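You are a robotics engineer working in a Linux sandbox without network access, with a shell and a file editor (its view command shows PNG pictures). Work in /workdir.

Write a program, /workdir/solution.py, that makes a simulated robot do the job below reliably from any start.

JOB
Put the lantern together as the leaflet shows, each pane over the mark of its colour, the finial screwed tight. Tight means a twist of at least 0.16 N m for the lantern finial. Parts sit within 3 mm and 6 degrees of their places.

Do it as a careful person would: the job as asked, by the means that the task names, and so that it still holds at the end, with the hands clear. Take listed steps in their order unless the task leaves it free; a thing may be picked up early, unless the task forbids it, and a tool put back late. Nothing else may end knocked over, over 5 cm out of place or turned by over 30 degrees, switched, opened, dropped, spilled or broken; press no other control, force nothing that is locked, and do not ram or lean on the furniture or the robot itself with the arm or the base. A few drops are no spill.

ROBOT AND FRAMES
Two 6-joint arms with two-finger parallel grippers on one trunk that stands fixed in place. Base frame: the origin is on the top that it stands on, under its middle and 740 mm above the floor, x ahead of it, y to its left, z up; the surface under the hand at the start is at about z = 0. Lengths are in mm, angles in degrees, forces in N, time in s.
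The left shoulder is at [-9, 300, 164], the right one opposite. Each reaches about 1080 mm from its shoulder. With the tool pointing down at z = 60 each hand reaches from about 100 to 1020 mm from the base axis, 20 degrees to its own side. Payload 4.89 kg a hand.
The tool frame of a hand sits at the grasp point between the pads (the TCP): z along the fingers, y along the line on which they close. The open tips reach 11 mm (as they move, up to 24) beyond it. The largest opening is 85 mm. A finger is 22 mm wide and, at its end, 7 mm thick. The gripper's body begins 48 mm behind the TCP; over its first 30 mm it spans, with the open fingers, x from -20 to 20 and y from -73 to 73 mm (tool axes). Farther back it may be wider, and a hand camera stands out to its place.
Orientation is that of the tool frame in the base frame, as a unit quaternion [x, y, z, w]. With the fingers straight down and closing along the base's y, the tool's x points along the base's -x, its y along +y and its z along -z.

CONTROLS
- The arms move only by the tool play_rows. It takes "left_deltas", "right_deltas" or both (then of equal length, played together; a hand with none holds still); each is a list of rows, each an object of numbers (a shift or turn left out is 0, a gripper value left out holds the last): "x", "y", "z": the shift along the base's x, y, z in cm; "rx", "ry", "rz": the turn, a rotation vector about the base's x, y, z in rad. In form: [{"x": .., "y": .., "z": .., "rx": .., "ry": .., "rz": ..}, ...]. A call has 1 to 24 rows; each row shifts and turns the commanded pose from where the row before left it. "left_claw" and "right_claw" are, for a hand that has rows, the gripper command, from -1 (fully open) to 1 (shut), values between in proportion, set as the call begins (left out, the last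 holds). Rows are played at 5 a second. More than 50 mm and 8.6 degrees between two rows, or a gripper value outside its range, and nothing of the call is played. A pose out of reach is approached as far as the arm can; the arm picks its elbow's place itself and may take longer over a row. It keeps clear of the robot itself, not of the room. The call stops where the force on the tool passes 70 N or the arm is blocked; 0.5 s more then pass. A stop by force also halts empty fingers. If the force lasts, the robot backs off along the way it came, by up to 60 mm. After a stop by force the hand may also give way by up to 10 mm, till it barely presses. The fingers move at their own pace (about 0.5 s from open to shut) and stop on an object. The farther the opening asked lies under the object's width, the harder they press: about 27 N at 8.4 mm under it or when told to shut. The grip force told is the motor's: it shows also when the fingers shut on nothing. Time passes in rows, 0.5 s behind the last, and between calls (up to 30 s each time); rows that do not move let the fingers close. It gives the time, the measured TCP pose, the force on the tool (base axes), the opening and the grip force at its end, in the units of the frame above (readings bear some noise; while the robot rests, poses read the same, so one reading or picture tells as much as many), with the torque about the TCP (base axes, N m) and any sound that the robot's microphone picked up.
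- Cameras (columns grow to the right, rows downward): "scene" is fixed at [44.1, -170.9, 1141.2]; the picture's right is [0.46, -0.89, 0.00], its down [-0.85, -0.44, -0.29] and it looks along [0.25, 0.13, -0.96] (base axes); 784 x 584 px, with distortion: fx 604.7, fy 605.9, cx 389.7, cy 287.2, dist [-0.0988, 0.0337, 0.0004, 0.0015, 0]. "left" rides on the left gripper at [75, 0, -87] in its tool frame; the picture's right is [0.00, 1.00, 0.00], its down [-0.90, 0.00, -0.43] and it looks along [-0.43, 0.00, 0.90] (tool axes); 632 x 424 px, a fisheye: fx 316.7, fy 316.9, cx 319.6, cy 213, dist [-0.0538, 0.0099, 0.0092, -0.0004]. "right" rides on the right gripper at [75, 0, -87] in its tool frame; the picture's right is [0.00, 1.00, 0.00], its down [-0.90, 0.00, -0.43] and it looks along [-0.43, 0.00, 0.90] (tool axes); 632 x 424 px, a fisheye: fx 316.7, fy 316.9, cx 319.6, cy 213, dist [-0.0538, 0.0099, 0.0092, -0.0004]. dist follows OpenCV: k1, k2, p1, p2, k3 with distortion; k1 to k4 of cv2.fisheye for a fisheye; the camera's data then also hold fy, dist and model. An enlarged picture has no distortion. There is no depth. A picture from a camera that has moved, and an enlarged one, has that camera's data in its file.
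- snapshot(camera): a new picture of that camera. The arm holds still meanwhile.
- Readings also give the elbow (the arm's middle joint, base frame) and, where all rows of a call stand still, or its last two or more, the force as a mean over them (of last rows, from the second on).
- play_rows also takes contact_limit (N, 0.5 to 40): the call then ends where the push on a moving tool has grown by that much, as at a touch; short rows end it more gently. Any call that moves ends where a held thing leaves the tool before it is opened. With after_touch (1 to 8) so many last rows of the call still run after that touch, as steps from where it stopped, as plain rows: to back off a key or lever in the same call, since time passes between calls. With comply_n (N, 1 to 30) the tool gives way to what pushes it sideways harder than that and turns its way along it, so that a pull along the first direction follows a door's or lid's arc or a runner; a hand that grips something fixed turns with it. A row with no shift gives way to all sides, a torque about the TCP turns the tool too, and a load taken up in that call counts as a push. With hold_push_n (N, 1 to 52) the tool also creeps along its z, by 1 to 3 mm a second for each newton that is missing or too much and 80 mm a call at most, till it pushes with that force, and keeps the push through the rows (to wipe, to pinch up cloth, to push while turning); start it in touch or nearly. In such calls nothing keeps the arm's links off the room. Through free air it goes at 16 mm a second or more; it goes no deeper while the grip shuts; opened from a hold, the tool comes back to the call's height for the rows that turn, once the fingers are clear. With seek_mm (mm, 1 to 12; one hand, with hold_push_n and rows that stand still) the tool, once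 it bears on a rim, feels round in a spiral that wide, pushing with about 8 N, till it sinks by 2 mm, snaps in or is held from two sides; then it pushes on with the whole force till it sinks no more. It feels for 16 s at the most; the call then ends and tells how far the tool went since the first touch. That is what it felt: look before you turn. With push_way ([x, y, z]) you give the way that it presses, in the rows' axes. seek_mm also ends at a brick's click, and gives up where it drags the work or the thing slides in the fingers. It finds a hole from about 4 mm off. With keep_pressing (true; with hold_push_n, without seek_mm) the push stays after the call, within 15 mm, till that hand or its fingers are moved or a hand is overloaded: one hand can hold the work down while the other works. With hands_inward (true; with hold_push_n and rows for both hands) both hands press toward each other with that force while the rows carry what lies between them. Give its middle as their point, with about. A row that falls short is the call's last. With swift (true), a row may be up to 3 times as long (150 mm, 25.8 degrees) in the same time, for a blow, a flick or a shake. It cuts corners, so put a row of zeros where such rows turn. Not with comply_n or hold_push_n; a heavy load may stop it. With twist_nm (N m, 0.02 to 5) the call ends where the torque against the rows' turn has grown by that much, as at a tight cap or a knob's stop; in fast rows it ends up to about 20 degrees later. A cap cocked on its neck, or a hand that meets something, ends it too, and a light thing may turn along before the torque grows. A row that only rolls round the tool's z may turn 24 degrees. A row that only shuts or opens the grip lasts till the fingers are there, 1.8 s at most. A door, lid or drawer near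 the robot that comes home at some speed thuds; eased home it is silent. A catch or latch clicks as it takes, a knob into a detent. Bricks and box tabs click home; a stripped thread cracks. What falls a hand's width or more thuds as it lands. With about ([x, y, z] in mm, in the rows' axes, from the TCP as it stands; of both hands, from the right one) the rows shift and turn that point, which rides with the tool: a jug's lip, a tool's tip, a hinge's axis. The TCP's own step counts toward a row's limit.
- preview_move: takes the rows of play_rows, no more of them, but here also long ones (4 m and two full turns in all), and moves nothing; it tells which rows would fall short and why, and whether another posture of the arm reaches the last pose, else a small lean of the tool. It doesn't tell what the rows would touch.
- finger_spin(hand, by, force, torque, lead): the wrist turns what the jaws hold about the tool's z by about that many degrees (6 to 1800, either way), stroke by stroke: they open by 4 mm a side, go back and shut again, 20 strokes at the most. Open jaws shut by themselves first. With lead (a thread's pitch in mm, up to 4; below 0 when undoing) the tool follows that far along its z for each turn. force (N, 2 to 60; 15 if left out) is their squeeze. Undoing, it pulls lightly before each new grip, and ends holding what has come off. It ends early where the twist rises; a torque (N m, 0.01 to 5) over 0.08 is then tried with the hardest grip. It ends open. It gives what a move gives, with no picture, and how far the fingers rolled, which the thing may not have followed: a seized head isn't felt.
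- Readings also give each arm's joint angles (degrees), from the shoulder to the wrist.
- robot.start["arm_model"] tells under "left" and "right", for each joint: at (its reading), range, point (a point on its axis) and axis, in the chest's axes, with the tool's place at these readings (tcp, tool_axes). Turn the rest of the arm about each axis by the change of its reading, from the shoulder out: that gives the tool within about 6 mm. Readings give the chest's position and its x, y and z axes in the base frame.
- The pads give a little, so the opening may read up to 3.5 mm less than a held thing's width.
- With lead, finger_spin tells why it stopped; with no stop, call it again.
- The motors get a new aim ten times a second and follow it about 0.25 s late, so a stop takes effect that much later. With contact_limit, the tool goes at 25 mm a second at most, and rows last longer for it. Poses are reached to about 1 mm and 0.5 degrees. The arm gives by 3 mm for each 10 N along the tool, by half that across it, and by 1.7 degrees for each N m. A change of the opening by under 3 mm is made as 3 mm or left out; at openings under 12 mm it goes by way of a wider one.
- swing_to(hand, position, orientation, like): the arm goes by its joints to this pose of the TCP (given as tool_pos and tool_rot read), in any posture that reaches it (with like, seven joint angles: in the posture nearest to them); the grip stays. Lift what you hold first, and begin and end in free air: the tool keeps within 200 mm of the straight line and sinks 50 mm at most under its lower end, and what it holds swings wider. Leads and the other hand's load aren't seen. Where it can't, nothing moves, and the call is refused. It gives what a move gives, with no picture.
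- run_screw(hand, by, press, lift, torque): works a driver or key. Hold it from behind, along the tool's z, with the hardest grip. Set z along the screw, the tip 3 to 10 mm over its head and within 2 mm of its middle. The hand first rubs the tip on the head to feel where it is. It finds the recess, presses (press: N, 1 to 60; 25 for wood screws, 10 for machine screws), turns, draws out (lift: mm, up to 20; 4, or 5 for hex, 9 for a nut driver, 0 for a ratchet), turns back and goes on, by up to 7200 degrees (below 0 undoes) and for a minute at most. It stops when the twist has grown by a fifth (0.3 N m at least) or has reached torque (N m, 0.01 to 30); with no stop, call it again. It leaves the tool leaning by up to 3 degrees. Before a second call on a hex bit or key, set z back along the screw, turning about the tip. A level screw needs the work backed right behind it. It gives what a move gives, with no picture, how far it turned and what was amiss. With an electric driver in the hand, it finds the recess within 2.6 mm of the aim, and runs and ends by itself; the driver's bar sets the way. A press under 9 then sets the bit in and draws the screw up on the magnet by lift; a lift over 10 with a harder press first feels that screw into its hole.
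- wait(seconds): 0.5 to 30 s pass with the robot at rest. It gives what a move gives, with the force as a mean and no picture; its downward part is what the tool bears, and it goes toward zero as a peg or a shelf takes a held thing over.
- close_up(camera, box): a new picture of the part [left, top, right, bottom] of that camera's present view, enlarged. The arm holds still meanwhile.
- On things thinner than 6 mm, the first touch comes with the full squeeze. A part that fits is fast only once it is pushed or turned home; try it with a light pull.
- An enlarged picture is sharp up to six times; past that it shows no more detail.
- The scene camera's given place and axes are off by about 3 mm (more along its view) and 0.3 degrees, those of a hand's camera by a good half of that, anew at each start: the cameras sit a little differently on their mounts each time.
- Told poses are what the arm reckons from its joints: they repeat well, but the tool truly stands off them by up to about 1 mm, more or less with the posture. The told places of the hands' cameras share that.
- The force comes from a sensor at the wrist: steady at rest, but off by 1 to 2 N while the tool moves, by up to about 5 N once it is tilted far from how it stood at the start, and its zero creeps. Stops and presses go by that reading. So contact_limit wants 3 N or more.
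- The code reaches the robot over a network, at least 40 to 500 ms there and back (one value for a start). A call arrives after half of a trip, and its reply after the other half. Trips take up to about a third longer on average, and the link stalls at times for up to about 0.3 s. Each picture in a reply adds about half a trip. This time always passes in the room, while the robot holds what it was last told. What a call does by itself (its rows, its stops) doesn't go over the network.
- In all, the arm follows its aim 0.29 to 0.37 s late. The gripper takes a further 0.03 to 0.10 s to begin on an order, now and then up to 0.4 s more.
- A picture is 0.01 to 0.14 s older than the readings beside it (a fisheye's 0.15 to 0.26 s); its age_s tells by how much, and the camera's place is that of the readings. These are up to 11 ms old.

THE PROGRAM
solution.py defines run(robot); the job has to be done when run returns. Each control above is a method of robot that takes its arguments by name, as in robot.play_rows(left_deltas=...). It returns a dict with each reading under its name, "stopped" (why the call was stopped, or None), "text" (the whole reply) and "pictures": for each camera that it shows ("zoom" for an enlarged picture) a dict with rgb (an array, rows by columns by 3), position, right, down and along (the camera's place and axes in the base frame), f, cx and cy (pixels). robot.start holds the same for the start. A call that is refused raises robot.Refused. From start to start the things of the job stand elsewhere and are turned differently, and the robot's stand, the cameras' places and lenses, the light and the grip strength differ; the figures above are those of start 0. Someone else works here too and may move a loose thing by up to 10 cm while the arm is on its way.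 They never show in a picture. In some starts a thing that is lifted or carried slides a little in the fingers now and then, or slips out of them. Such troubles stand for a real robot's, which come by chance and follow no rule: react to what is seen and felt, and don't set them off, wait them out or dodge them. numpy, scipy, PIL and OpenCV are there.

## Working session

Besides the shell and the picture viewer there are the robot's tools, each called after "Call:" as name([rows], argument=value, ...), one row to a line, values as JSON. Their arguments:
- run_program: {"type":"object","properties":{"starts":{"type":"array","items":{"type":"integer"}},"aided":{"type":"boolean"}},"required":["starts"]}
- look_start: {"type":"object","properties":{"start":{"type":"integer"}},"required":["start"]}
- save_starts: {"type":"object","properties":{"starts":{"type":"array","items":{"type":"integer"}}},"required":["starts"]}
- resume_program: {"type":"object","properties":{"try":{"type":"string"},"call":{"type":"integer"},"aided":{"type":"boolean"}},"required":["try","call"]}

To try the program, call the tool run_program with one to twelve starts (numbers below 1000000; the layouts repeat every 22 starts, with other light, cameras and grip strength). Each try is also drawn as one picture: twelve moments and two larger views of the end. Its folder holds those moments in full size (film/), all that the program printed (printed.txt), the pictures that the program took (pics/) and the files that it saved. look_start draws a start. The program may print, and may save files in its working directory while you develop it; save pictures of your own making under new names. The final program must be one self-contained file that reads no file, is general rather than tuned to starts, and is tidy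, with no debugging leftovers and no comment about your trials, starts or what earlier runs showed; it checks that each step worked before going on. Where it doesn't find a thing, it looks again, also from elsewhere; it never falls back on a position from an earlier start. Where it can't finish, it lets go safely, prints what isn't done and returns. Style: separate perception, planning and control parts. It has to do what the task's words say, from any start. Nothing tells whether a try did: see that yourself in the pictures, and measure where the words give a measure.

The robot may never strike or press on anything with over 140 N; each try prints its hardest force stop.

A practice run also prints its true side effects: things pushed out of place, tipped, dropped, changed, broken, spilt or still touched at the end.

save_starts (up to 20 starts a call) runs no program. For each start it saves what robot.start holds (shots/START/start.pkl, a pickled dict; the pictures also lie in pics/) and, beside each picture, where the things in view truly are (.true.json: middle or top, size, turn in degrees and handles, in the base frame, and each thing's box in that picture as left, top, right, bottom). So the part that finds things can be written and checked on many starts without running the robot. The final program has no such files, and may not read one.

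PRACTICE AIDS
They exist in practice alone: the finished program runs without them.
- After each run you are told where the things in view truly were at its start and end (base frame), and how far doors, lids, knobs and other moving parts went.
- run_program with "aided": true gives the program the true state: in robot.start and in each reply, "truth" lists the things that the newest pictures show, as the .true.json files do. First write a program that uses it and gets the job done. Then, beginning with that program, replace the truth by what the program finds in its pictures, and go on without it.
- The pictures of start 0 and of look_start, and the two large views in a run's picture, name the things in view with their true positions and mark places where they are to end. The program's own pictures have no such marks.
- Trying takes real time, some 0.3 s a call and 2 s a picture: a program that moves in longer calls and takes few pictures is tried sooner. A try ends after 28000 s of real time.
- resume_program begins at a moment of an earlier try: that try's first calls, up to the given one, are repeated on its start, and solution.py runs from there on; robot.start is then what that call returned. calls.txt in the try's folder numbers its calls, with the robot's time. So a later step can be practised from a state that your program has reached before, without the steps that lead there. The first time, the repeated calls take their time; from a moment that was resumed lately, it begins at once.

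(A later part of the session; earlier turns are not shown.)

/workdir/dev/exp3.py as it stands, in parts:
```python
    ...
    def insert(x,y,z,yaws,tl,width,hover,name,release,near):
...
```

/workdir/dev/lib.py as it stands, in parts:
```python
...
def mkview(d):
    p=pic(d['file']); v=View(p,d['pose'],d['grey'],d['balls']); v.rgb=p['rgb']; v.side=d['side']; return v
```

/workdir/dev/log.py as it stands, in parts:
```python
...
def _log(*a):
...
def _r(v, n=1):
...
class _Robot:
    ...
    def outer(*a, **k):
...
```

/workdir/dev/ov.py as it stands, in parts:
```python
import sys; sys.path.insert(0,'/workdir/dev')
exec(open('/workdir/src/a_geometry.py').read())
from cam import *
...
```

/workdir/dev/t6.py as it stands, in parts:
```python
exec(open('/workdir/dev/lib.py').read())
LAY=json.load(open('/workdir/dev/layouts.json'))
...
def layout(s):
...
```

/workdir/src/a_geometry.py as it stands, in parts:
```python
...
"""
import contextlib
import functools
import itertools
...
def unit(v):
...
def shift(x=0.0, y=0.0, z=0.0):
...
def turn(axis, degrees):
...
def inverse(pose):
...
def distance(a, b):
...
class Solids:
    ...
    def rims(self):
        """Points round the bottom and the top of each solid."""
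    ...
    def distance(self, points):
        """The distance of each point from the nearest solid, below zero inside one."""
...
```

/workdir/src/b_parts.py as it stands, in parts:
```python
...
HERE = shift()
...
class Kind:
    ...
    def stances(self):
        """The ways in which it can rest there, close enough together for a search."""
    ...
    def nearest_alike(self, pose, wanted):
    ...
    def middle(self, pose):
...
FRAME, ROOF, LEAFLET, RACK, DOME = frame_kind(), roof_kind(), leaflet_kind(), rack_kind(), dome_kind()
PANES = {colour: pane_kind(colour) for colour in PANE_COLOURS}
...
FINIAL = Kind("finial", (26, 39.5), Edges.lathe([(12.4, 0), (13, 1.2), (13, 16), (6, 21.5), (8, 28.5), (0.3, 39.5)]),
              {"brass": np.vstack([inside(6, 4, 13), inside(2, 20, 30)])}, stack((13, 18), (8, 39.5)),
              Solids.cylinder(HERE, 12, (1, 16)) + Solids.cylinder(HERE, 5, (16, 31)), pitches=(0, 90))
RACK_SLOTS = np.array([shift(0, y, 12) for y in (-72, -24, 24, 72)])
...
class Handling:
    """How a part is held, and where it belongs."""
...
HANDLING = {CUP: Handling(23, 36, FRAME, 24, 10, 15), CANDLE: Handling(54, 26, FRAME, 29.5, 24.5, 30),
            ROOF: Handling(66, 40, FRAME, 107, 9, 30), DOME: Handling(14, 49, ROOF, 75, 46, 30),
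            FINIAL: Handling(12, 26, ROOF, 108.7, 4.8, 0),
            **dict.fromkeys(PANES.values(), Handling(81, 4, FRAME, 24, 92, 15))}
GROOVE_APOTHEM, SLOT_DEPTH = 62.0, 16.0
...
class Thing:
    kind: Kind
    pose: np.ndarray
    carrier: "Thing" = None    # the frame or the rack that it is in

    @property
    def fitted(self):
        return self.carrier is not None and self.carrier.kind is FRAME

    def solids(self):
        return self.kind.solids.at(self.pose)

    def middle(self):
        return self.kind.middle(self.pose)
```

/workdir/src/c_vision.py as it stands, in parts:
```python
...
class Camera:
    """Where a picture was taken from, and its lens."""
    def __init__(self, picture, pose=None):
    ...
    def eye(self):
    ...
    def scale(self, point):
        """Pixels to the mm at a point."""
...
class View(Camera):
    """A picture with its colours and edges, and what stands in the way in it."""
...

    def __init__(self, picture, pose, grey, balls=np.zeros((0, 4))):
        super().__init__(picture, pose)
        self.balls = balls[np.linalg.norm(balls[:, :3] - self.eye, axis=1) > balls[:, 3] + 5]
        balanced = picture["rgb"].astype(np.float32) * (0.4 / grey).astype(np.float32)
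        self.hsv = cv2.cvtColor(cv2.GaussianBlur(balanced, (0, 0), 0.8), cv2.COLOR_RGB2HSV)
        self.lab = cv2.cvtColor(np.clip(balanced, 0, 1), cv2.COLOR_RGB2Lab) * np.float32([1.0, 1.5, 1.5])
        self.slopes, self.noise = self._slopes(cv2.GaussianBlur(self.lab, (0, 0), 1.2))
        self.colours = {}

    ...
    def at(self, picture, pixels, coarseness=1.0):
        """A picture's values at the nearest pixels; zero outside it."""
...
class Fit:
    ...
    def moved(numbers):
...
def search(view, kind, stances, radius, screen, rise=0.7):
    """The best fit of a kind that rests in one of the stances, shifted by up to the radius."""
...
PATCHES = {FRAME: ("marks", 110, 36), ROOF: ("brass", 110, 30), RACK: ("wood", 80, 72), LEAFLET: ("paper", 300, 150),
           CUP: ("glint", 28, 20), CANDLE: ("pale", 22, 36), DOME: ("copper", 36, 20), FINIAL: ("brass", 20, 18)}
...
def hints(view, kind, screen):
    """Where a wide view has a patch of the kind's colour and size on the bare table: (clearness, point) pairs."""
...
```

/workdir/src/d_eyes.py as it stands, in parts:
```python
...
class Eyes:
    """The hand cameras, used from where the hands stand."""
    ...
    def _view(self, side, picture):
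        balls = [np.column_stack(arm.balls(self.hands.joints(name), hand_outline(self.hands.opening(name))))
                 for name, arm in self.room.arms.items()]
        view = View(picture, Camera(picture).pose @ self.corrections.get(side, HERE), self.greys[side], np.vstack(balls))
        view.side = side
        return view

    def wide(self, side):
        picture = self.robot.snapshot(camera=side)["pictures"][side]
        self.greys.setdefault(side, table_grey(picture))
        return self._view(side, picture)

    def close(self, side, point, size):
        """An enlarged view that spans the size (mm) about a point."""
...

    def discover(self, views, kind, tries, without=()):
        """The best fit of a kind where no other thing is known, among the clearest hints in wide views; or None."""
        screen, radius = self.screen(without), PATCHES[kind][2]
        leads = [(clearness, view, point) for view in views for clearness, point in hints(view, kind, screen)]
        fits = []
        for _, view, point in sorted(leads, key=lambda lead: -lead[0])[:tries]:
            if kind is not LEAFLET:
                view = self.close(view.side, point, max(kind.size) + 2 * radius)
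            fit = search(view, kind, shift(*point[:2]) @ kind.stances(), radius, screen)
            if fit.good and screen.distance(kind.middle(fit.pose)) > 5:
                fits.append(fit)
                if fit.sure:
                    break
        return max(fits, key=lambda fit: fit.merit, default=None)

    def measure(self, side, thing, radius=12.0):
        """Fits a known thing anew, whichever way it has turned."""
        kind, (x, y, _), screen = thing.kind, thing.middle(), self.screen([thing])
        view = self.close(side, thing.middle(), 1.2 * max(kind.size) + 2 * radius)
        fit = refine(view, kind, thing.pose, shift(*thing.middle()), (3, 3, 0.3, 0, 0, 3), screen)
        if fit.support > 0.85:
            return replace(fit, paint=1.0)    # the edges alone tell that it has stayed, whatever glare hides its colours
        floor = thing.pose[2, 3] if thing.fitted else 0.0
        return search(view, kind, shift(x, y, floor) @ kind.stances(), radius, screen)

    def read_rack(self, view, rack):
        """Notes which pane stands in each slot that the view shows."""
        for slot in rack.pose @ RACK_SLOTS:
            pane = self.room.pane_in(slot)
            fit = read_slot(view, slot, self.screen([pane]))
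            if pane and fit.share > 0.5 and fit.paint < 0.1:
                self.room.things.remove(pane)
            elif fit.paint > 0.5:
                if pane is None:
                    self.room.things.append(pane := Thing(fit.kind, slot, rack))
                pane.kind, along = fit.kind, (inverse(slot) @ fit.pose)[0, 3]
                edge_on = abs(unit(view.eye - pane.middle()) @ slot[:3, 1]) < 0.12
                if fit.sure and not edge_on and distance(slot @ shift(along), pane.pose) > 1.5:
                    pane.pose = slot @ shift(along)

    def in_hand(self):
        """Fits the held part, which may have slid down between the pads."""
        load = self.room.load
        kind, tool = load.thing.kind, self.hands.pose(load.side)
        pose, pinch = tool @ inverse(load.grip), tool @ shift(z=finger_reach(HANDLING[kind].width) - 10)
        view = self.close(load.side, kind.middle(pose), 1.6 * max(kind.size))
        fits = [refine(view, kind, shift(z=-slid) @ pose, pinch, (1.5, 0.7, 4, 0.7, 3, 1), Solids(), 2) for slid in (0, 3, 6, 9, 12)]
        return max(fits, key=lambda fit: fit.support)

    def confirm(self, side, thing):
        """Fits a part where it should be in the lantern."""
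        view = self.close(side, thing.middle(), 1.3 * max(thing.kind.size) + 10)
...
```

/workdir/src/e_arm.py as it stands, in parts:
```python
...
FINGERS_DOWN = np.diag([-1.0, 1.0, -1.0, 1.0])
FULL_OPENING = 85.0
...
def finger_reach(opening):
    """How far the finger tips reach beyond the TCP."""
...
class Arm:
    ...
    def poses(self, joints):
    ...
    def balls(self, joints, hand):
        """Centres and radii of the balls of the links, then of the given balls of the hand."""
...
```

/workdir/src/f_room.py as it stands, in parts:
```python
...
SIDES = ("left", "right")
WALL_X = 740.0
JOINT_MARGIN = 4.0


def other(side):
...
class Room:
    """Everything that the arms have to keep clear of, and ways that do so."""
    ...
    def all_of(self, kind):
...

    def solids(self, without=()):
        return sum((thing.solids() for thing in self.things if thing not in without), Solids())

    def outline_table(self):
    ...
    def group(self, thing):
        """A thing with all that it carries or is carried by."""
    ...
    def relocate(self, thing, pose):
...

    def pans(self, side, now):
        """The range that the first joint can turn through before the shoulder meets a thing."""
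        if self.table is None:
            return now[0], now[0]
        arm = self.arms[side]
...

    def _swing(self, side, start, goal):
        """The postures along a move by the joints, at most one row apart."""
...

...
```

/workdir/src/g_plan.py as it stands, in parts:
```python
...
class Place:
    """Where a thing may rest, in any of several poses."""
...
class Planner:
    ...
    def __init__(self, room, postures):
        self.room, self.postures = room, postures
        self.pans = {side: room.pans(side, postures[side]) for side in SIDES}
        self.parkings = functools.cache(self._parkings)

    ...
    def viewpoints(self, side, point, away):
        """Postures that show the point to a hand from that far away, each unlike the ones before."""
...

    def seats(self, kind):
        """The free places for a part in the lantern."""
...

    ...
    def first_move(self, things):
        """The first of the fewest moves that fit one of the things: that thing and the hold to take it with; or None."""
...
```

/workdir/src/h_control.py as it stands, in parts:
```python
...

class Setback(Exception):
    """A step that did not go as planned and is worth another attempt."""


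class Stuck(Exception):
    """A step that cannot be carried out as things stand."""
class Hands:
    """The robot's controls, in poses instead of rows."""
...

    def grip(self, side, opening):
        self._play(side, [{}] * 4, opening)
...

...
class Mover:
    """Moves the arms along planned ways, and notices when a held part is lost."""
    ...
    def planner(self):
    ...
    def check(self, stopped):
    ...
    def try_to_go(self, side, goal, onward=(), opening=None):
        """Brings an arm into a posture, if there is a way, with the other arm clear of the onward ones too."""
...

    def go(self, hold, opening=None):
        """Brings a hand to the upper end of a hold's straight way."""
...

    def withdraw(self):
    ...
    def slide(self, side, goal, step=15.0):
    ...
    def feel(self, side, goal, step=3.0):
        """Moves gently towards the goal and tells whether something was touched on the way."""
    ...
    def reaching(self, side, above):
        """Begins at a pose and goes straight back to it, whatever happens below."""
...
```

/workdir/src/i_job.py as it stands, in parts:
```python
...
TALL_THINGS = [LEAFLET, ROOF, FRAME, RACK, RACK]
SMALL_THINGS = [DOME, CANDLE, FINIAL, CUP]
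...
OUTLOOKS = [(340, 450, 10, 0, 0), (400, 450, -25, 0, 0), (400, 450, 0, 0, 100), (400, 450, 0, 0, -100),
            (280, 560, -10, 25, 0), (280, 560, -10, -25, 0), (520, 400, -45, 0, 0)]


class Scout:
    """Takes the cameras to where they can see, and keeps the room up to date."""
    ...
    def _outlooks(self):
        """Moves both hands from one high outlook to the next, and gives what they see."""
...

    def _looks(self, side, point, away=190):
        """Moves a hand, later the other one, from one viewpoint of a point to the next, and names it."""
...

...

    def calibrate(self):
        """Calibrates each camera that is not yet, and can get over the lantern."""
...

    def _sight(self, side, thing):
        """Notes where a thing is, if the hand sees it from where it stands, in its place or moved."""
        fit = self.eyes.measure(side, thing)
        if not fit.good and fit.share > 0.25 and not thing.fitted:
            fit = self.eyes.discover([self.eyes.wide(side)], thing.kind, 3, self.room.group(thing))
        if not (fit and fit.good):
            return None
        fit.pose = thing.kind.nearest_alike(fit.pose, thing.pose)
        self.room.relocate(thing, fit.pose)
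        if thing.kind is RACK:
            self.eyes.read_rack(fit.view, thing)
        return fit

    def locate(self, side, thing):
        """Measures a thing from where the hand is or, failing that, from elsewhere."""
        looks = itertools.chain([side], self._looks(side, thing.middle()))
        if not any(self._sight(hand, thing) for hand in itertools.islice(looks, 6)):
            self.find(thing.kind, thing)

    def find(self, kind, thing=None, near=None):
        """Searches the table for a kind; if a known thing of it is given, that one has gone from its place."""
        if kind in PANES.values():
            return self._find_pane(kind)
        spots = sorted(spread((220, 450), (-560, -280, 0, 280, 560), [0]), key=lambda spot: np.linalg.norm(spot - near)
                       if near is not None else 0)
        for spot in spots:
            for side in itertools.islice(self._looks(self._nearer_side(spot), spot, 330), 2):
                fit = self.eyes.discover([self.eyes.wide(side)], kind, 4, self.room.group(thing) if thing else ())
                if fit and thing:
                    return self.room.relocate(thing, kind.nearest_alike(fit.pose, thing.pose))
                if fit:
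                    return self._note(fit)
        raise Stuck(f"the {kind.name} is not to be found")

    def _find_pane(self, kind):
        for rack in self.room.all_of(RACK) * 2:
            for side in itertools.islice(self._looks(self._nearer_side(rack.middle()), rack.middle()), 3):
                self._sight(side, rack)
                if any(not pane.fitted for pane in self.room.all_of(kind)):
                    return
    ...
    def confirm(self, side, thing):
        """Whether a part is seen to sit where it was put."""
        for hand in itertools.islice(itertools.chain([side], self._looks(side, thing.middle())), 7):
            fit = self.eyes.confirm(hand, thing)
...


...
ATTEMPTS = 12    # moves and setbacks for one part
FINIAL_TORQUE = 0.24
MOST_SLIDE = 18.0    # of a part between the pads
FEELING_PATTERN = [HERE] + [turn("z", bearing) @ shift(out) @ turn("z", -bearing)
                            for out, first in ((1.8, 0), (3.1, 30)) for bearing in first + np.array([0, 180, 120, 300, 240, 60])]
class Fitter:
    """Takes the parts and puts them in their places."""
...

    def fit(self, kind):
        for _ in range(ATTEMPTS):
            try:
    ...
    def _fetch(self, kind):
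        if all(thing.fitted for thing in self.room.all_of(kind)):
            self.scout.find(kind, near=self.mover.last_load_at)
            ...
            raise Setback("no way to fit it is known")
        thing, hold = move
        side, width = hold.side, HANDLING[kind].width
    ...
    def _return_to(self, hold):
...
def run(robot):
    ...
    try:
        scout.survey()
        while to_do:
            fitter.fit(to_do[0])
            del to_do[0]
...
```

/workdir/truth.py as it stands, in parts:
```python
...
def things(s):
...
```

```bash
cd /workdir && python3 - <<'E'
def sub(f,a,b,c=1):
    s=open(f).read(); assert s.count(a)>=1,(f,a); open(f,'w').write(s.replace(a,b) if c==0 else s.replace(a,b,c))
def between(f,a,b,new):
    s=open(f).read(); i=s.index(a); j=s.index(b,i) if b else len(s); open(f,'w').write(s[:i]+new+s[j:])
sub('src/a_geometry.py','import contextlib\n','import collections\nimport contextlib\n')
f='src/b_parts.py'
sub(f,'''    carrier: "Thing" = None    # the frame or the rack that it is in
''','''    carrier: "Thing" = None    # the frame or the rack that it is in
    votes: collections.Counter = field(default_factory=collections.Counter)    # for a pane, what it has looked like
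''')
sub(f,'''            FINIAL: Handling(12, 26, ROOF, 108.7, 4.8, 0),
''','''            FINIAL: Handling(12, 26, ROOF, 108.7, 4.8, 0), FRAME: Handling(27, 0, None, 0, 0, 0),
''')
f='src/c_vision.py'
sub(f,'''    def __init__(self, picture, pose, grey, balls=np.zeros((0, 4))):
        super().__init__(picture, pose)
''','''    def __init__(self, side, picture, pose, grey, balls):
        super().__init__(picture, pose)
        self.side = side
''')
sub('dev/lib.py',"v=View(p,d['pose'],d['grey'],d['balls']); v.rgb=p['rgb']; v.side=d['side']","v=View(d['side'],p,d['pose'],d['grey'],d['balls']); v.rgb=p['rgb']")
f='src/d_eyes.py'
between(f,'        view = View(picture, Camera','    def wide(','''        return View(side, picture, Camera(picture).pose @ self.corrections.get(side, HERE), self.greys[side], np.vstack(balls))

''')
between(f,'    def discover(','    def measure(','''    def discover(self, views, kind, without=()):
        """A sure fit of a kind where no other thing is known, at one of the clearest hints in wide views; or None."""
        screen, radius = self.screen(without), PATCHES[kind][2]
        leads = [(clearness, view, point) for view in views for clearness, point in hints(view, kind, screen)]
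        for _, view, point in sorted(leads, key=lambda lead: -lead[0])[:3]:
            if kind is not LEAFLET:
                view = self.close(view.side, point, max(kind.size) + 2 * radius)
            fit = search(view, kind, shift(*point[:2]) @ kind.stances(), radius, screen)
            if fit.sure and screen.distance(kind.middle(fit.pose)) > 5:
                return fit
        return None

''')
between(f,'                pane.kind, along = fit.kind','    def in_hand(','''                face_on, along = abs(unit(view.eye - pane.middle()) @ slot[:3, 1]), (inverse(slot) @ fit.pose)[0, 3]
                pane.votes[fit.kind] += fit.paint * np.clip(face_on, 0.03, 0.25) * view.scale(pane.middle())
                pane.kind = pane.votes.most_common(1)[0][0]
                if fit.sure and face_on > 0.12 and distance(slot @ shift(along), pane.pose) > 1.5:
                    pane.pose = slot @ shift(along)

''')
f='src/f_room.py'
between(f,'    def pans(','    def _swing(','''    def shoulder_gaps(self, side, pans, solids):
        """For each angle of the first joint, the room between the shoulder and the solids."""
        centres, radii = self.arms[side].balls(np.outer(pans, np.eye(6)[0]), self.hands[side])
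        return (solids.distance(centres[:, :self.SHOULDER]) - radii[:self.SHOULDER]).min(1)

    def pans(self, side, now):
        """The range that the first joint can turn through before the shoulder meets a thing."""
        if self.table is None:
            return now, now
        gaps = self.shoulder_gaps(side, np.r_[now, ALL_PANS], self.solids())
        blocked = ALL_PANS[gaps[1:] < min(gaps[0], 0.0)]
        return blocked[blocked < now].max(initial=-160.0) + 2, blocked[blocked > now].min(initial=160.0) - 2

''')
sub(f,'JOINT_MARGIN = 4.0\n','JOINT_MARGIN = 4.0\nALL_PANS = np.arange(-170.0, 171.0, 2.0)\n')
f='src/g_plan.py'
sub(f,'room.pans(side, postures[side])','room.pans(side, postures[side][0])')
sub(f,'''    def seats(self, kind):''','''    def frame_drag(self):
        """If the frame stands where a shoulder has to pass: a hold in its socket, and the shortest drag that clears it."""
        frame = self.room.all_of(FRAME)[0]
        others = self.room.solids(without=[frame]) + self.room.trunk

        def shoulder_gap(drag):
            return min(self.room.shoulder_gaps(side, ALL_PANS, frame.solids().at(drag)).min() for side in SIDES)

        if shoulder_gap(HERE) > 0:
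            return None
        grip = shift(z=HANDLING[FRAME].pinch) @ FINGERS_DOWN @ shift(z=-finger_reach(0))
        place = Place(np.array([frame.pose @ turn("z", 45 * k) for k in range(8)]))
        holds = sorted(filter(None, (self.hold(frame, place, side, grip) for side in SIDES)), key=lambda hold: hold.cost)
        for length, bearing in itertools.product(range(10, 40, 5), np.radians(range(0, 360, 10))):
            drag = shift(length * np.cos(bearing), length * np.sin(bearing))
            if shoulder_gap(drag) > 6 and others.distance(frame.solids().at(drag).rims()).min() > 12:
                for hold in holds:
                    if self.hold(frame, Place((drag @ hold.pose)[None]), hold.side, grip):
                        return hold, drag
        return None

    def seats(self, kind):''')
f='src/h_control.py'
sub(f,'''    def grip(self, side, opening):''','''    def swing(self, side, pose, joints):
        """Goes to a pose by the joints, into the posture nearest to the given one."""
        self.reading = self.robot.swing_to(hand=side, position=pose[:3, 3].tolist(), like=np.insert(joints, 2, 0.0).tolist(),
                                           orientation=Rotation.from_matrix(pose[:3, :3]).as_quat().tolist())
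        return self.reading["stopped"]

    def grip(self, side, opening):''')
sub(f,'''    def go(self, hold, opening=None):''','''    def rise(self, side):
        """Lifts a hand over everything; an arm that is bent over backwards comes up and to the front."""
        arm, now, pose = self.room.arms[side], self.hands.joints(side), self.hands.pose(side)
        if np.abs(arm.joints(pose) - now).max() < 10:
            self.try_to_go(side, arm.joints(shift(z=max(0, 370 - pose[2, 3])) @ pose))
            return
        pan = min(now[0], REAR_PAN)
        for joints in np.array([(now[0], *FOLDED), (pan, *FOLDED), arm.posture(pan, 250, 520)]):
            self.check(self.hands.swing(side, arm.poses(joints), joints))

    def go(self, hold, opening=None):''')
sub(f,'''class Setback(Exception):''','''REAR_PAN = 45.0    # from there on the shoulder is behind its own base, where nothing stands
FOLDED = (-45, 65, 20, 90, 0)    # the other joints, with the hand high over the base


class Setback(Exception):''')
f='src/i_job.py'
sub(f,'''(280, 560, -10, -25, 0), (520, 400, -45, 0, 0)]
''','''(280, 560, -10, -25, 0), (520, 400, -45, 0, 0)]
SPOTS = np.array([(x, y, 0) for y in (-280, -560, 0, 280, 560) for x in (200, 450)], float)
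''')
between(f,'    def _looks(','    def calibrate(','''    def _looks(self, point, side=None, away=190):
        """Moves a hand, later the other one, from one viewpoint of a point to the next, and names it."""
        side = side or SIDES[int(point[1] < 0)]
        for hand in (side, other(side)):
            for posture in self.mover.planner().viewpoints(hand, point, away):
                if self.mover.try_to_go(hand, posture):
                    yield hand

    def _sweep(self, near=None):
        """Moves the hands all over the table, from a point outward, and gives what they see."""
        for spot in SPOTS if near is None else SPOTS[np.linalg.norm(SPOTS - near, axis=1).argsort()]:
            for side in itertools.islice(self._looks(spot, away=330), 2):
                yield [self.eyes.wide(side)]

    def _gather(self, kinds, round_of_views):
        """Looks until a thing of each of the kinds has been noted; tells which are still missing."""
        missing = list(kinds)
        for views in round_of_views:
            for kind in list(missing):
                if fit := self.eyes.discover(views, kind):
                    missing.remove(kind)
                    self.room.things.append(thing := Thing(kind, fit.pose))
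                    if kind is RACK:
                        self.room.things += map(Thing, PANES.values(), fit.pose @ RACK_SLOTS, [thing] * 4)
            if not missing:
                break
        return missing

    def survey(self):
        """Finds the things on the table, and how the cameras sit."""
        for side in SIDES:
            self.mover.rise(side)
        if missing := self._gather(TALL_THINGS, self._outlooks()):
            raise Stuck(f"the {missing[0].name} is not to be seen")
        self.room.outline_table()
        self.calibrate()
        for thing in self.room.all_of(RACK) + self.room.all_of(ROOF):
            self.inspect(thing, 2 if thing.kind is RACK else 1)
        self._gather(SMALL_THINGS, self._sweep())

''')
between(f,'    def _sight(','    def confirm(','''    def _sight(self, side, thing):
        """Notes where a thing is, if the hand sees it from where it stands, in its place or moved."""
        fit = self.eyes.measure(side, thing)
        if not fit.good and fit.share > 0.25 and not thing.fitted:
            fit = self.eyes.discover([self.eyes.wide(side)], thing.kind, self.room.group(thing))
        if not (fit and fit.good):
            return None
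        fit.pose = thing.kind.nearest_alike(fit.pose, thing.pose)
        self.room.relocate(thing, fit.pose)
        if thing.kind is RACK:
            self.eyes.read_rack(fit.view, thing)
        return fit

    def inspect(self, thing, times=1):
        """Measures a thing from close above, from that many sides."""
        sights = (self._sight(side, thing) for side in itertools.islice(self._looks(thing.middle()), times + 3))
        return any(itertools.islice(filter(None, sights), times - 1, times))

    def locate(self, side, thing):
        """Measures a thing from where the hand is or, failing that, from elsewhere."""
        looks = itertools.chain([side], self._looks(thing.middle(), side))
        if any(self._sight(hand, thing) for hand in itertools.islice(looks, 6)):
            return
        for views in () if thing.fitted else self._sweep(thing.middle()):
            if fit := self.eyes.discover(views, thing.kind, self.room.group(thing)):
                self.room.relocate(thing, thing.kind.nearest_alike(fit.pose, thing.pose))
                return
        raise Stuck(f"the {thing.kind.name} is not to be found")

    def find(self, kind, near):
        """Searches for a part of which no loose one is known."""
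        for rack in self.room.all_of(RACK) * 2 if kind in PANES.values() else ():
            self.inspect(rack, 3)
            if self.room.loose(kind):
                return
        if kind in PANES.values() or self._gather([kind], self._sweep(near)):
            raise Stuck(f"no {kind.name} is to be found")

''')
sub(f,'self._looks(side, thing.middle())), 7)','self._looks(thing.middle(), side)), 7)')
between(f,'        if all(thing.fitted for thing in self.room.all_of(kind)):','        thing, hold = move','''        if not self.room.loose(kind):
            self.scout.find(kind, self.mover.last_load_at)
        self.scout.calibrate()
        move = self.mover.planner().first_move(self.room.loose(kind))
        if move is None:
            self.mover.withdraw()
            for thing in self.room.loose(kind):
                self.scout.inspect(thing.carrier or thing)
            raise Setback("no way to fit it is known")
''')
sub(f,'''    def fit(self, kind):''','''    def make_room(self):
        """Drags the frame by its socket, as little as it takes, if it stands where a shoulder has to pass."""
        frame = self.room.all_of(FRAME)[0]
        for _ in range(3):
            if not (plan := self.mover.planner().frame_drag()):
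                return
            (hold, drag), expected = plan, frame.pose
            self.mover.go(hold, FULL_OPENING)
            self.scout.locate(hold.side, frame)
            if distance(frame.pose, expected) > 3:
                continue
            self._return_to(hold)
            self.hands.grip(hold.side, 0)
            tool = frame.pose @ inverse(expected) @ hold.pose @ hold.grip
            with self.mover.reaching(hold.side, hold.lift @ tool):
                if not self.mover.feel(hold.side, tool):
                    self.mover.slide(hold.side, shift(*SOCKET_PLAY * unit(drag[:3, 3])) @ drag @ tool, 1.5)
                    self.room.relocate(frame, drag @ frame.pose)
                    self.mover.slide(hold.side, drag @ tool, 1.5)
                    self.mover.slide(hold.side, hold.lift @ drag @ tool)
            self.hands.grip(hold.side, FULL_OPENING)
            self.scout.locate(hold.side, frame)

    def fit(self, kind):''')
sub(f,'FINIAL_TORQUE = 0.24\n','FINIAL_TORQUE = 0.24\nSOCKET_PLAY = 6.0    # of the shut fingers in the frame\'s socket\n')
sub(f,'        scout.survey()\n','        scout.survey()\n        fitter.make_room()\n')
sub('src/f_room.py','''    def solids(self, without=()):''','''    def loose(self, kind):
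        return [thing for thing in self.all_of(kind) if not thing.fitted]

    def solids(self, without=()):''')
E
cat > dev/exp9.py <<'E'


def _plain_run(robot):
    hands, room = Hands(robot), Room(robot.start)
    mover = Mover(hands, room)
    scout = Scout(Eyes(robot, hands, room), mover, room)
    fitter = Fitter(scout, mover, room)
    scout.survey()
    fitter.make_room()
    _log("FINAL " + "; ".join(f"{t.kind.name} {_r(t.middle()[:2], 0)}" for t in room.things))
E
./build.sh dev/log.py dev/exp9.py
```

```text
(no output)
```

Call:
run_program(starts=[29,54,26,32], aided=true)

```text
start 29: the program ran to its end; ended at 151 s after 68 calls; force stops 0; side effects: none; picture: runs/031_start29/film.png
truly, at the start (base frame, mm): lantern frame middle [243.0, 174.0, 58.0], turned -86.0 degrees; lantern pane middle [280.0, 3.0, 58.0], turned -3.0 degrees; lantern pane middle [187.0, 360.0, 58.0], turned -16.0 degrees; lantern roof middle [193.0, 654.0, 61.0], turned 84.0 degrees; lantern pane middle [174.0, 313.0, 58.0], turned -16.0 degrees; lantern pane middle [282.0, 51.0, 58.0], turned -3.0 degrees; lantern candle middle [324.0, -238.0, 36.0], turned 141.0 degrees; lantern pane middle [200.0, 406.0, 58.0], turned -16.0 degrees; lantern pane middle [278.0, -45.0, 58.0], turned -3.0 degrees; lantern pane middle [213.0, 452.0, 58.0], turned -16.0 degrees; candle cup middle [489.0, -9.0, 15.0], turned -163.0 degrees; lantern dome middle [416.0, -206.0, 17.0], turned 170.0 degrees; lantern pane middle [275.0, -93.0, 58.0], turned -3.0 degrees; lantern finial middle [85.0, -2.0, 13.0], turned -136.0 degrees; pane holder middle [279.0, -21.0, 14.0], turned -93.0 degrees; leaflet middle [530.0, 323.0, 133.0], turned -93.0 degrees
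truly, at the end (base frame, mm): lantern frame middle [243.0, 174.0, 58.0], turned -86.0 degrees; lantern pane middle [280.0, 3.0, 58.0], turned -3.0 degrees; lantern pane middle [187.0, 360.0, 58.0], turned -16.0 degrees; lantern roof middle [193.0, 654.0, 61.0], turned 84.0 degrees; lantern pane middle [174.0, 313.0, 58.0], turned -16.0 degrees; lantern pane middle [282.0, 51.0, 58.0], turned -3.0 degrees; lantern candle middle [324.0, -238.0, 36.0], turned 141.0 degrees; lantern pane middle [200.0, 406.0, 58.0], turned -16.0 degrees; lantern pane middle [278.0, -45.0, 58.0], turned -3.0 degrees; lantern pane middle [213.0, 452.0, 58.0], turned -16.0 degrees; candle cup middle [489.0, -9.0, 15.0], turned -163.0 degrees; lantern dome middle [416.0, -206.0, 17.0], turned 170.0 degrees; lantern pane middle [275.0, -93.0, 58.0], turned -3.0 degrees; lantern finial middle [85.0, -2.0, 13.0], turned -136.0 degrees; pane holder middle [194.0, 383.0, 14.0], turned -106.0 degrees; leaflet middle [530.0, 323.0, 133.0], turned -93.0 degrees

start 54: the program ran to its end; ended at 207 s after 91 calls; force stops 0; side effects: none; picture: runs/031_start54/film.png
truly, at the start (base frame, mm): lantern frame middle [218.0, 208.0, 58.0], turned 55.0 degrees; lantern pane middle [224.0, -7.0, 58.0], turned -6.0 degrees; lantern pane middle [275.0, 401.0, 58.0], turned 0.0 degrees; lantern roof middle [200.0, 649.0, 61.0], turned 7.0 degrees; lantern pane middle [275.0, 353.0, 58.0], turned 0.0 degrees; lantern pane middle [229.0, 40.0, 58.0], turned -6.0 degrees; lantern candle middle [510.0, -313.0, 36.0], turned 9.0 degrees; lantern pane middle [275.0, 449.0, 58.0], turned 0.0 degrees; lantern pane middle [219.0, -55.0, 58.0], turned -6.0 degrees; lantern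 pane middle [275.0, 497.0, 58.0], turned 0.0 degrees; candle cup middle [499.0, -39.0, 15.0], turned 178.0 degrees; lantern dome middle [417.0, -226.0, 17.0], turned -39.0 degrees; lantern pane middle [215.0, -103.0, 58.0], turned -6.0 degrees; lantern finial middle [412.0, 8.0, 13.0], turned -43.0 degrees; leaflet middle [578.0, 296.0, 133.0], turned -104.0 degrees; pane holder middle [275.0, 425.0, 14.0], turned -90.0 degrees
truly, at the end (base frame, mm): lantern frame middle [224.0, 191.0, 58.0], turned 59.0 degrees; lantern pane middle [224.0, -7.0, 58.0], turned -6.0 degrees; lantern pane middle [275.0, 401.0, 58.0], turned 0.0 degrees; lantern roof middle [200.0, 649.0, 61.0], turned 7.0 degrees; lantern pane middle [275.0, 353.0, 58.0], turned 0.0 degrees; lantern pane middle [229.0, 40.0, 58.0], turned -6.0 degrees; lantern candle middle [510.0, -313.0, 36.0], turned 9.0 degrees; lantern pane middle [275.0, 449.0, 58.0], turned 0.0 degrees; lantern pane middle [219.0, -55.0, 58.0], turned -6.0 degrees; lantern pane middle [275.0, 497.0, 58.0], turned 0.0 degrees; candle cup middle [499.0, -39.0, 15.0], turned 178.0 degrees; lantern dome middle [417.0, -226.0, 17.0], turned -39.0 degrees; lantern pane middle [215.0, -103.0, 58.0], turned -6.0 degrees; lantern finial middle [412.0, 8.0, 13.0], turned -43.0 degrees; pane holder middle [275.0, 425.0, 14.0], turned -90.0 degrees; pane holder middle [222.0, -31.0, 14.0], turned -96.0 degrees

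start 26: the program ran to its end; ended at 258 s after 104 calls; force stops 0; side effects: none; picture: runs/031_start26/film.png
truly, at the start (base frame, mm): lantern frame middle [304.0, -140.0, 58.0], turned 58.0 degrees; lantern pane middle [324.0, -355.0, 58.0], turned 28.0 degrees; lantern pane middle [288.0, 61.0, 58.0], turned -7.0 degrees; lantern roof middle [355.0, 334.0, 61.0], turned 87.0 degrees; lantern pane middle [282.0, 13.0, 58.0], turned -7.0 degrees; lantern pane middle [301.0, -313.0, 58.0], turned 28.0 degrees; lantern candle middle [196.0, -361.0, 36.0], turned 25.0 degrees; lantern pane middle [294.0, 108.0, 58.0], turned -7.0 degrees; lantern pane middle [347.0, -397.0, 58.0], turned 28.0 degrees; lantern pane middle [300.0, 156.0, 58.0], turned -7.0 degrees; candle cup middle [187.0, -582.0, 15.0], turned 129.0 degrees; lantern dome middle [471.0, -647.0, 17.0], turned 51.0 degrees; lantern pane middle [369.0, -440.0, 58.0], turned 28.0 degrees; lantern finial middle [258.0, -635.0, 13.0], turned -8.0 degrees; leaflet middle [585.0, -107.0, 133.0], turned -93.0 degrees; pane holder middle [291.0, 84.0, 14.0], turned -97.0 degrees
truly, at the end (base frame, mm): lantern frame middle [304.0, -140.0, 58.0], turned 58.0 degrees; lantern pane middle [324.0, -355.0, 58.0], turned 28.0 degrees; lantern pane middle [288.0, 61.0, 58.0], turned -7.0 degrees; lantern roof middle [355.0, 334.0, 61.0], turned 87.0 degrees; lantern pane middle [282.0, 13.0, 58.0], turned -7.0 degrees; lantern pane middle [301.0, -313.0, 58.0], turned 28.0 degrees; lantern candle middle [196.0, -361.0, 36.0], turned 25.0 degrees; lantern pane middle [294.0, 108.0, 58.0], turned -7.0 degrees; lantern pane middle [347.0, -397.0, 58.0], turned 28.0 degrees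; lantern pane middle [300.0, 156.0, 58.0], turned -7.0 degrees; candle cup middle [187.0, -582.0, 15.0], turned 129.0 degrees; lantern dome middle [471.0, -647.0, 17.0], turned 51.0 degrees; lantern pane middle [369.0, -440.0, 58.0], turned 28.0 degrees; lantern finial middle [258.0, -635.0, 13.0], turned -8.0 degrees; pane holder middle [335.0, -376.0, 14.0], turned -62.0 degrees

start 32: the program ran to its end; ended at 269 s after 111 calls; force stops 0; side effects: none; picture: runs/031_start32/film.png
truly, at the start (base frame, mm): lantern frame middle [218.0, 208.0, 58.0], turned 55.0 degrees; lantern pane middle [224.0, -7.0, 58.0], turned -6.0 degrees; lantern pane middle [275.0, 401.0, 58.0], turned 0.0 degrees; lantern roof middle [200.0, 649.0, 61.0], turned 7.0 degrees; lantern pane middle [275.0, 353.0, 58.0], turned 0.0 degrees; lantern pane middle [229.0, 40.0, 58.0], turned -6.0 degrees; lantern candle middle [510.0, -313.0, 36.0], turned 9.0 degrees; lantern pane middle [275.0, 449.0, 58.0], turned 0.0 degrees; lantern pane middle [219.0, -55.0, 58.0], turned -6.0 degrees; lantern pane middle [275.0, 497.0, 58.0], turned 0.0 degrees; candle cup middle [499.0, -39.0, 15.0], turned 178.0 degrees; lantern dome middle [417.0, -226.0, 17.0], turned -39.0 degrees; lantern pane middle [215.0, -103.0, 58.0], turned -6.0 degrees; lantern finial middle [412.0, 8.0, 13.0], turned -43.0 degrees; pane holder middle [275.0, 425.0, 14.0], turned -90.0 degrees; leaflet middle [578.0, 296.0, 133.0], turned -104.0 degrees
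truly, at the end (base frame, mm): lantern frame middle [222.0, 186.0, 58.0], turned 55.0 degrees; lantern pane middle [224.0, -7.0, 58.0], turned -6.0 degrees; lantern pane middle [275.0, 401.0, 58.0], turned 0.0 degrees; lantern roof middle [200.0, 649.0, 61.0], turned 7.0 degrees; lantern pane middle [275.0, 353.0, 58.0], turned 0.0 degrees; lantern pane middle [229.0, 40.0, 58.0], turned -6.0 degrees; lantern candle middle [510.0, -313.0, 36.0], turned 9.0 degrees; lantern pane middle [275.0, 449.0, 58.0], turned 0.0 degrees; lantern pane middle [219.0, -55.0, 58.0], turned -6.0 degrees; lantern pane middle [275.0, 497.0, 58.0], turned 0.0 degrees; candle cup middle [499.0, -39.0, 15.0], turned 178.0 degrees; lantern dome middle [417.0, -226.0, 17.0], turned -39.0 degrees; lantern pane middle [215.0, -103.0, 58.0], turned -6.0 degrees; lantern finial middle [412.0, 8.0, 13.0], turned -43.0 degrees; pane holder middle [275.0, 425.0, 14.0], turned -90.0 degrees; pane holder middle [222.0, -31.0, 14.0], turned -96.0 degrees
```

```bash
cd /workdir && sed -i 's/+glob.glob(.\/workdir\/runs\/031_\*.)//' dev/t9.py && cat > dev/srev.py <<'E'
exec(open('/workdir/dev/t6.py').read().split("if __name__")[0])
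import re,collections
for r in sys.argv[1:]:
    s=int(r.split('start')[1]); L=open(r+'/log.txt').read().splitlines(); T=layout(s)
    fin=[l for l in L if 'SURVEY' in l]
    out=f'{r[5:]} L{s%22} '
    if not fin: print(out,'NO SURVEY',L[-3:]); continue
    out+=fin[0].split()[0]+' '
    items=[(m[0].strip(),np.array([float(m[1]),float(m[2])])) for m in re.findall(r'([a-z ]+) \[(-?[\d.]+), (-?[\d.]+)\]',fin[0].split('SURVEY')[1])]
    for t in T:
        c=[(np.linalg.norm(p-t.middle()[:2]),n) for n,p in items if n.split()[-1]==t.kind.name.split()[-1]]
        if not c: out+=f'MISSING {t.kind.name}; '; continue
        d,n=min(c)
        if d>(6 if t.kind is LEAFLET else 3.5) or n!=t.kind.name: out+=f'{t.kind.name} off {d:.0f} as {n}; '
    if len(items)!=len(T): out+=f'COUNT {len(items)} '
    n=collections.Counter(); worst=[]
    for l in L:
        m=re.search(r'search (\w+) .* s([\d.]+) p([\d.]+) v([\d.]+) m.*?(err\[(.*?)\])',l)
        if m:
            e=np.linalg.norm([float(x) for x in m[6].split(',')]); sp=[float(m[k]) for k in (2,3,4)]
            n[m[1]]+=1
            if e>12 and sp[0]>0.55 and sp[1]>0.4 and sp[2]>0.4: worst.append(f'FALSE {l[:5]} {m[1]} {sp}')
            if e<6 and not(sp[0]>0.65 and sp[1]>0.5) and sp[2]>.5: worst.append(f'weak {l[:5]} {m[1]} {sp}')
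    print(out,dict(n),worst,'NOWAY',sum('NO WAY' in l for l in L),[l for l in L if 'STOP' in l or '!' in l])
E
python3 dev/srev.py runs/031_*; grep -h -v "search\|slot" runs/031_start54/log.txt | cut -c1-200
```

```text
031_start26 L4 [104] MISSING finial; COUNT 16  {'roof': 2, 'frame': 2, 'dome': 1, 'candle': 1, 'finial': 9, 'cup': 1} ['weak [46]  finial [0.58, 0.89, 1.0]', 'weak [57]  finial [0.53, 0.88, 1.0]', 'weak [61]  finial [0.49, 0.8, 1.0]', 'weak [66]  finial [0.62, 0.94, 1.0]', 'weak [72]  finial [0.5, 0.91, 0.96]', 'weak [89]  finial [0.6, 0.72, 1.0]'] NOWAY 1 []
031_start29 L7 [68] red pane off 1 as green pane;  {'roof': 5, 'frame': 2, 'rack': 2, 'dome': 2, 'candle': 1, 'finial': 1, 'cup': 4} ['weak [58]  dome [0.62, 1.0, 1.0]'] NOWAY 0 []
031_start32 L10 [95] red pane off 0 as yellow pane; yellow pane off 49 as green pane; COUNT 16  {'leaflet': 1, 'roof': 7, 'frame': 5, 'rack': 2, 'dome': 2, 'candle': 1, 'finial': 3, 'cup': 5} ['weak [20]  roof [0.48, 0.96, 0.95]', 'FALSE [22]  rack [0.76, 0.94, 1.0]', 'weak [28]  roof [0.57, 0.86, 0.87]', 'weak [41]  roof [0.49, 1.0, 0.95]', 'weak [79]  roof [0.62, 0.79, 0.94]', 'weak [82]  dome [0.61, 0.99, 1.0]', 'weak [84]  finial [0.65, 0.87, 1.0]'] NOWAY 0 []
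031_start54 L10 [76] yellow pane off 1 as red pane;  {'roof': 5, 'frame': 2, 'rack': 6, 'dome': 2, 'candle': 1, 'finial': 2, 'cup': 4} ['FALSE [29]  rack [0.58, 0.6, 1.0]', 'FALSE [30]  rack [0.75, 0.7, 1.0]', 'weak [62]  roof [0.59, 0.7, 0.71]', 'weak [65]  dome [0.62, 0.99, 1.0]', 'weak [67]  finial [0.64, 0.89, 1.0]'] NOWAY 0 []
[32]   measure frame [219.3, 208.1, 58.4] yaw54.5 lean0.0 s0.98 p1.00 v0.98 m573 GOOD pic32 err[1.3, 0.1, 0.4] T(yaw55 tilt0)
[35]   measure frame [216.5, 208.9, 58.6] yaw54.5 lean0.0 s0.97 p1.00 v0.97 m442 GOOD pic35 err[-1.5, 0.9, 0.6] T(yaw55 tilt0)
[37]   measure frame [217.3, 207.3, 58.7] yaw54.5 lean0.0 s0.97 p1.00 v0.98 m544 GOOD pic37 err[-0.7, -0.7, 0.7] T(yaw55 tilt0)
[37] calibration [0.16, -1.48, 0.79, 0.03, 0.04, 0.03] [217.8, 208.5, 0.1]
[41]   measure frame [220.2, 208.7, 57.9] yaw54.6 lean0.0 s0.96 p1.00 v0.97 m532 GOOD pic41 err[2.2, 0.7, -0.1] T(yaw55 tilt0)
[44]   measure frame [217.1, 206.0, 57.1] yaw54.5 lean0.0 s0.96 p0.92 v0.97 m516 GOOD pic44 err[-0.9, -2.0, -0.9] T(yaw55 tilt0)
[46]   measure frame [220.2, 205.7, 56.9] yaw54.6 lean0.0 s0.96 p1.00 v0.97 m442 GOOD pic46 err[2.2, -2.3, -1.1] T(yaw55 tilt0)
[46] calibration [-1.48, 0.29, -1.5, -0.12, -0.11, -0.05] [218.8, 207.3, -0.1]
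[49]   measure rack [222.2, -32.2, 13.2] yaw174.2 lean0.0 s0.91 p1.00 v0.72 m489 GOOD pic49 err[0.2, -1.2, -0.8] T(yaw-96 tilt0)
[52]   measure rack [222.3, -32.4, 13.2] yaw174.2 lean0.0 s0.94 p1.00 v0.72 m522 GOOD pic52 err[0.3, -1.4, -0.8] T(yaw-96 tilt0)
[55]   measure rack [274.5, 425.4, 13.1] yaw179.9 lean0.0 s0.92 p1.00 v0.72 m504 GOOD pic55 err[-0.5, 0.4, -0.9] T(yaw-90 tilt0)
[59]   measure rack [273.6, 425.3, 13.2] yaw179.9 lean0.0 s0.92 p1.00 v0.71 m367 GOOD pic59 err[-1.4, 0.3, -0.8] T(yaw-90 tilt0)
[62]   measure roof [199.9, 649.6, 60.3] yaw6.5 lean0.0 s0.59 p0.70 v0.71 m103 GOOD pic62 err[-0.1, 0.6, -0.7] T(yaw7 tilt0)
[76] SURVEY leaflet [576.0, 297.0]; frame [219.0, 207.0]; rack [222.0, -32.0]; yellow pane [230.0, 39.0]; red pane [225.0, -9.0]; blue pane [220.0, -56.0]; green pane [215.0, -104.0]; roof [200.0, 650
[80]   measure frame [219.0, 207.5, 57.9] yaw54.6 lean0.0 s0.98 p1.00 v0.97 m490 GOOD pic80 err[1.0, -0.5, -0.1] T(yaw55 tilt0)
[81]   grip 0 -> 0.0
[82]   slide off[-0.2, -0.2, 0.5] 0.39
[85]     feel right touched=False off[-0.1, 0.2, 0.4] F[-0.3, 0.5, 0.2]
[86]   slide off[-1.8, 2.8, 2.0] 0.74
[87]   slide off[0.6, -2.6, 0.6] 0.33
[88]   slide off[0.5, 0.0, -2.6] 0.77
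[90]   grip 85.0 -> 85.3
[91]   measure frame [225.4, 190.8, 57.9] yaw58.6 lean0.0 s0.98 p1.00 v1.00 m499 GOOD pic91 err[1.4, -0.2, -0.1] T(yaw59 tilt0)
[91] FINAL leaflet [576.0, 297.0]; frame [225.0, 191.0]; rack [222.0, -32.0]; yellow pane [230.0, 39.0]; red pane [225.0, -9.0]; blue pane [220.0, -56.0]; green pane [215.0, -104.0]; roof [200.0, 650.
[91] END t=183
```

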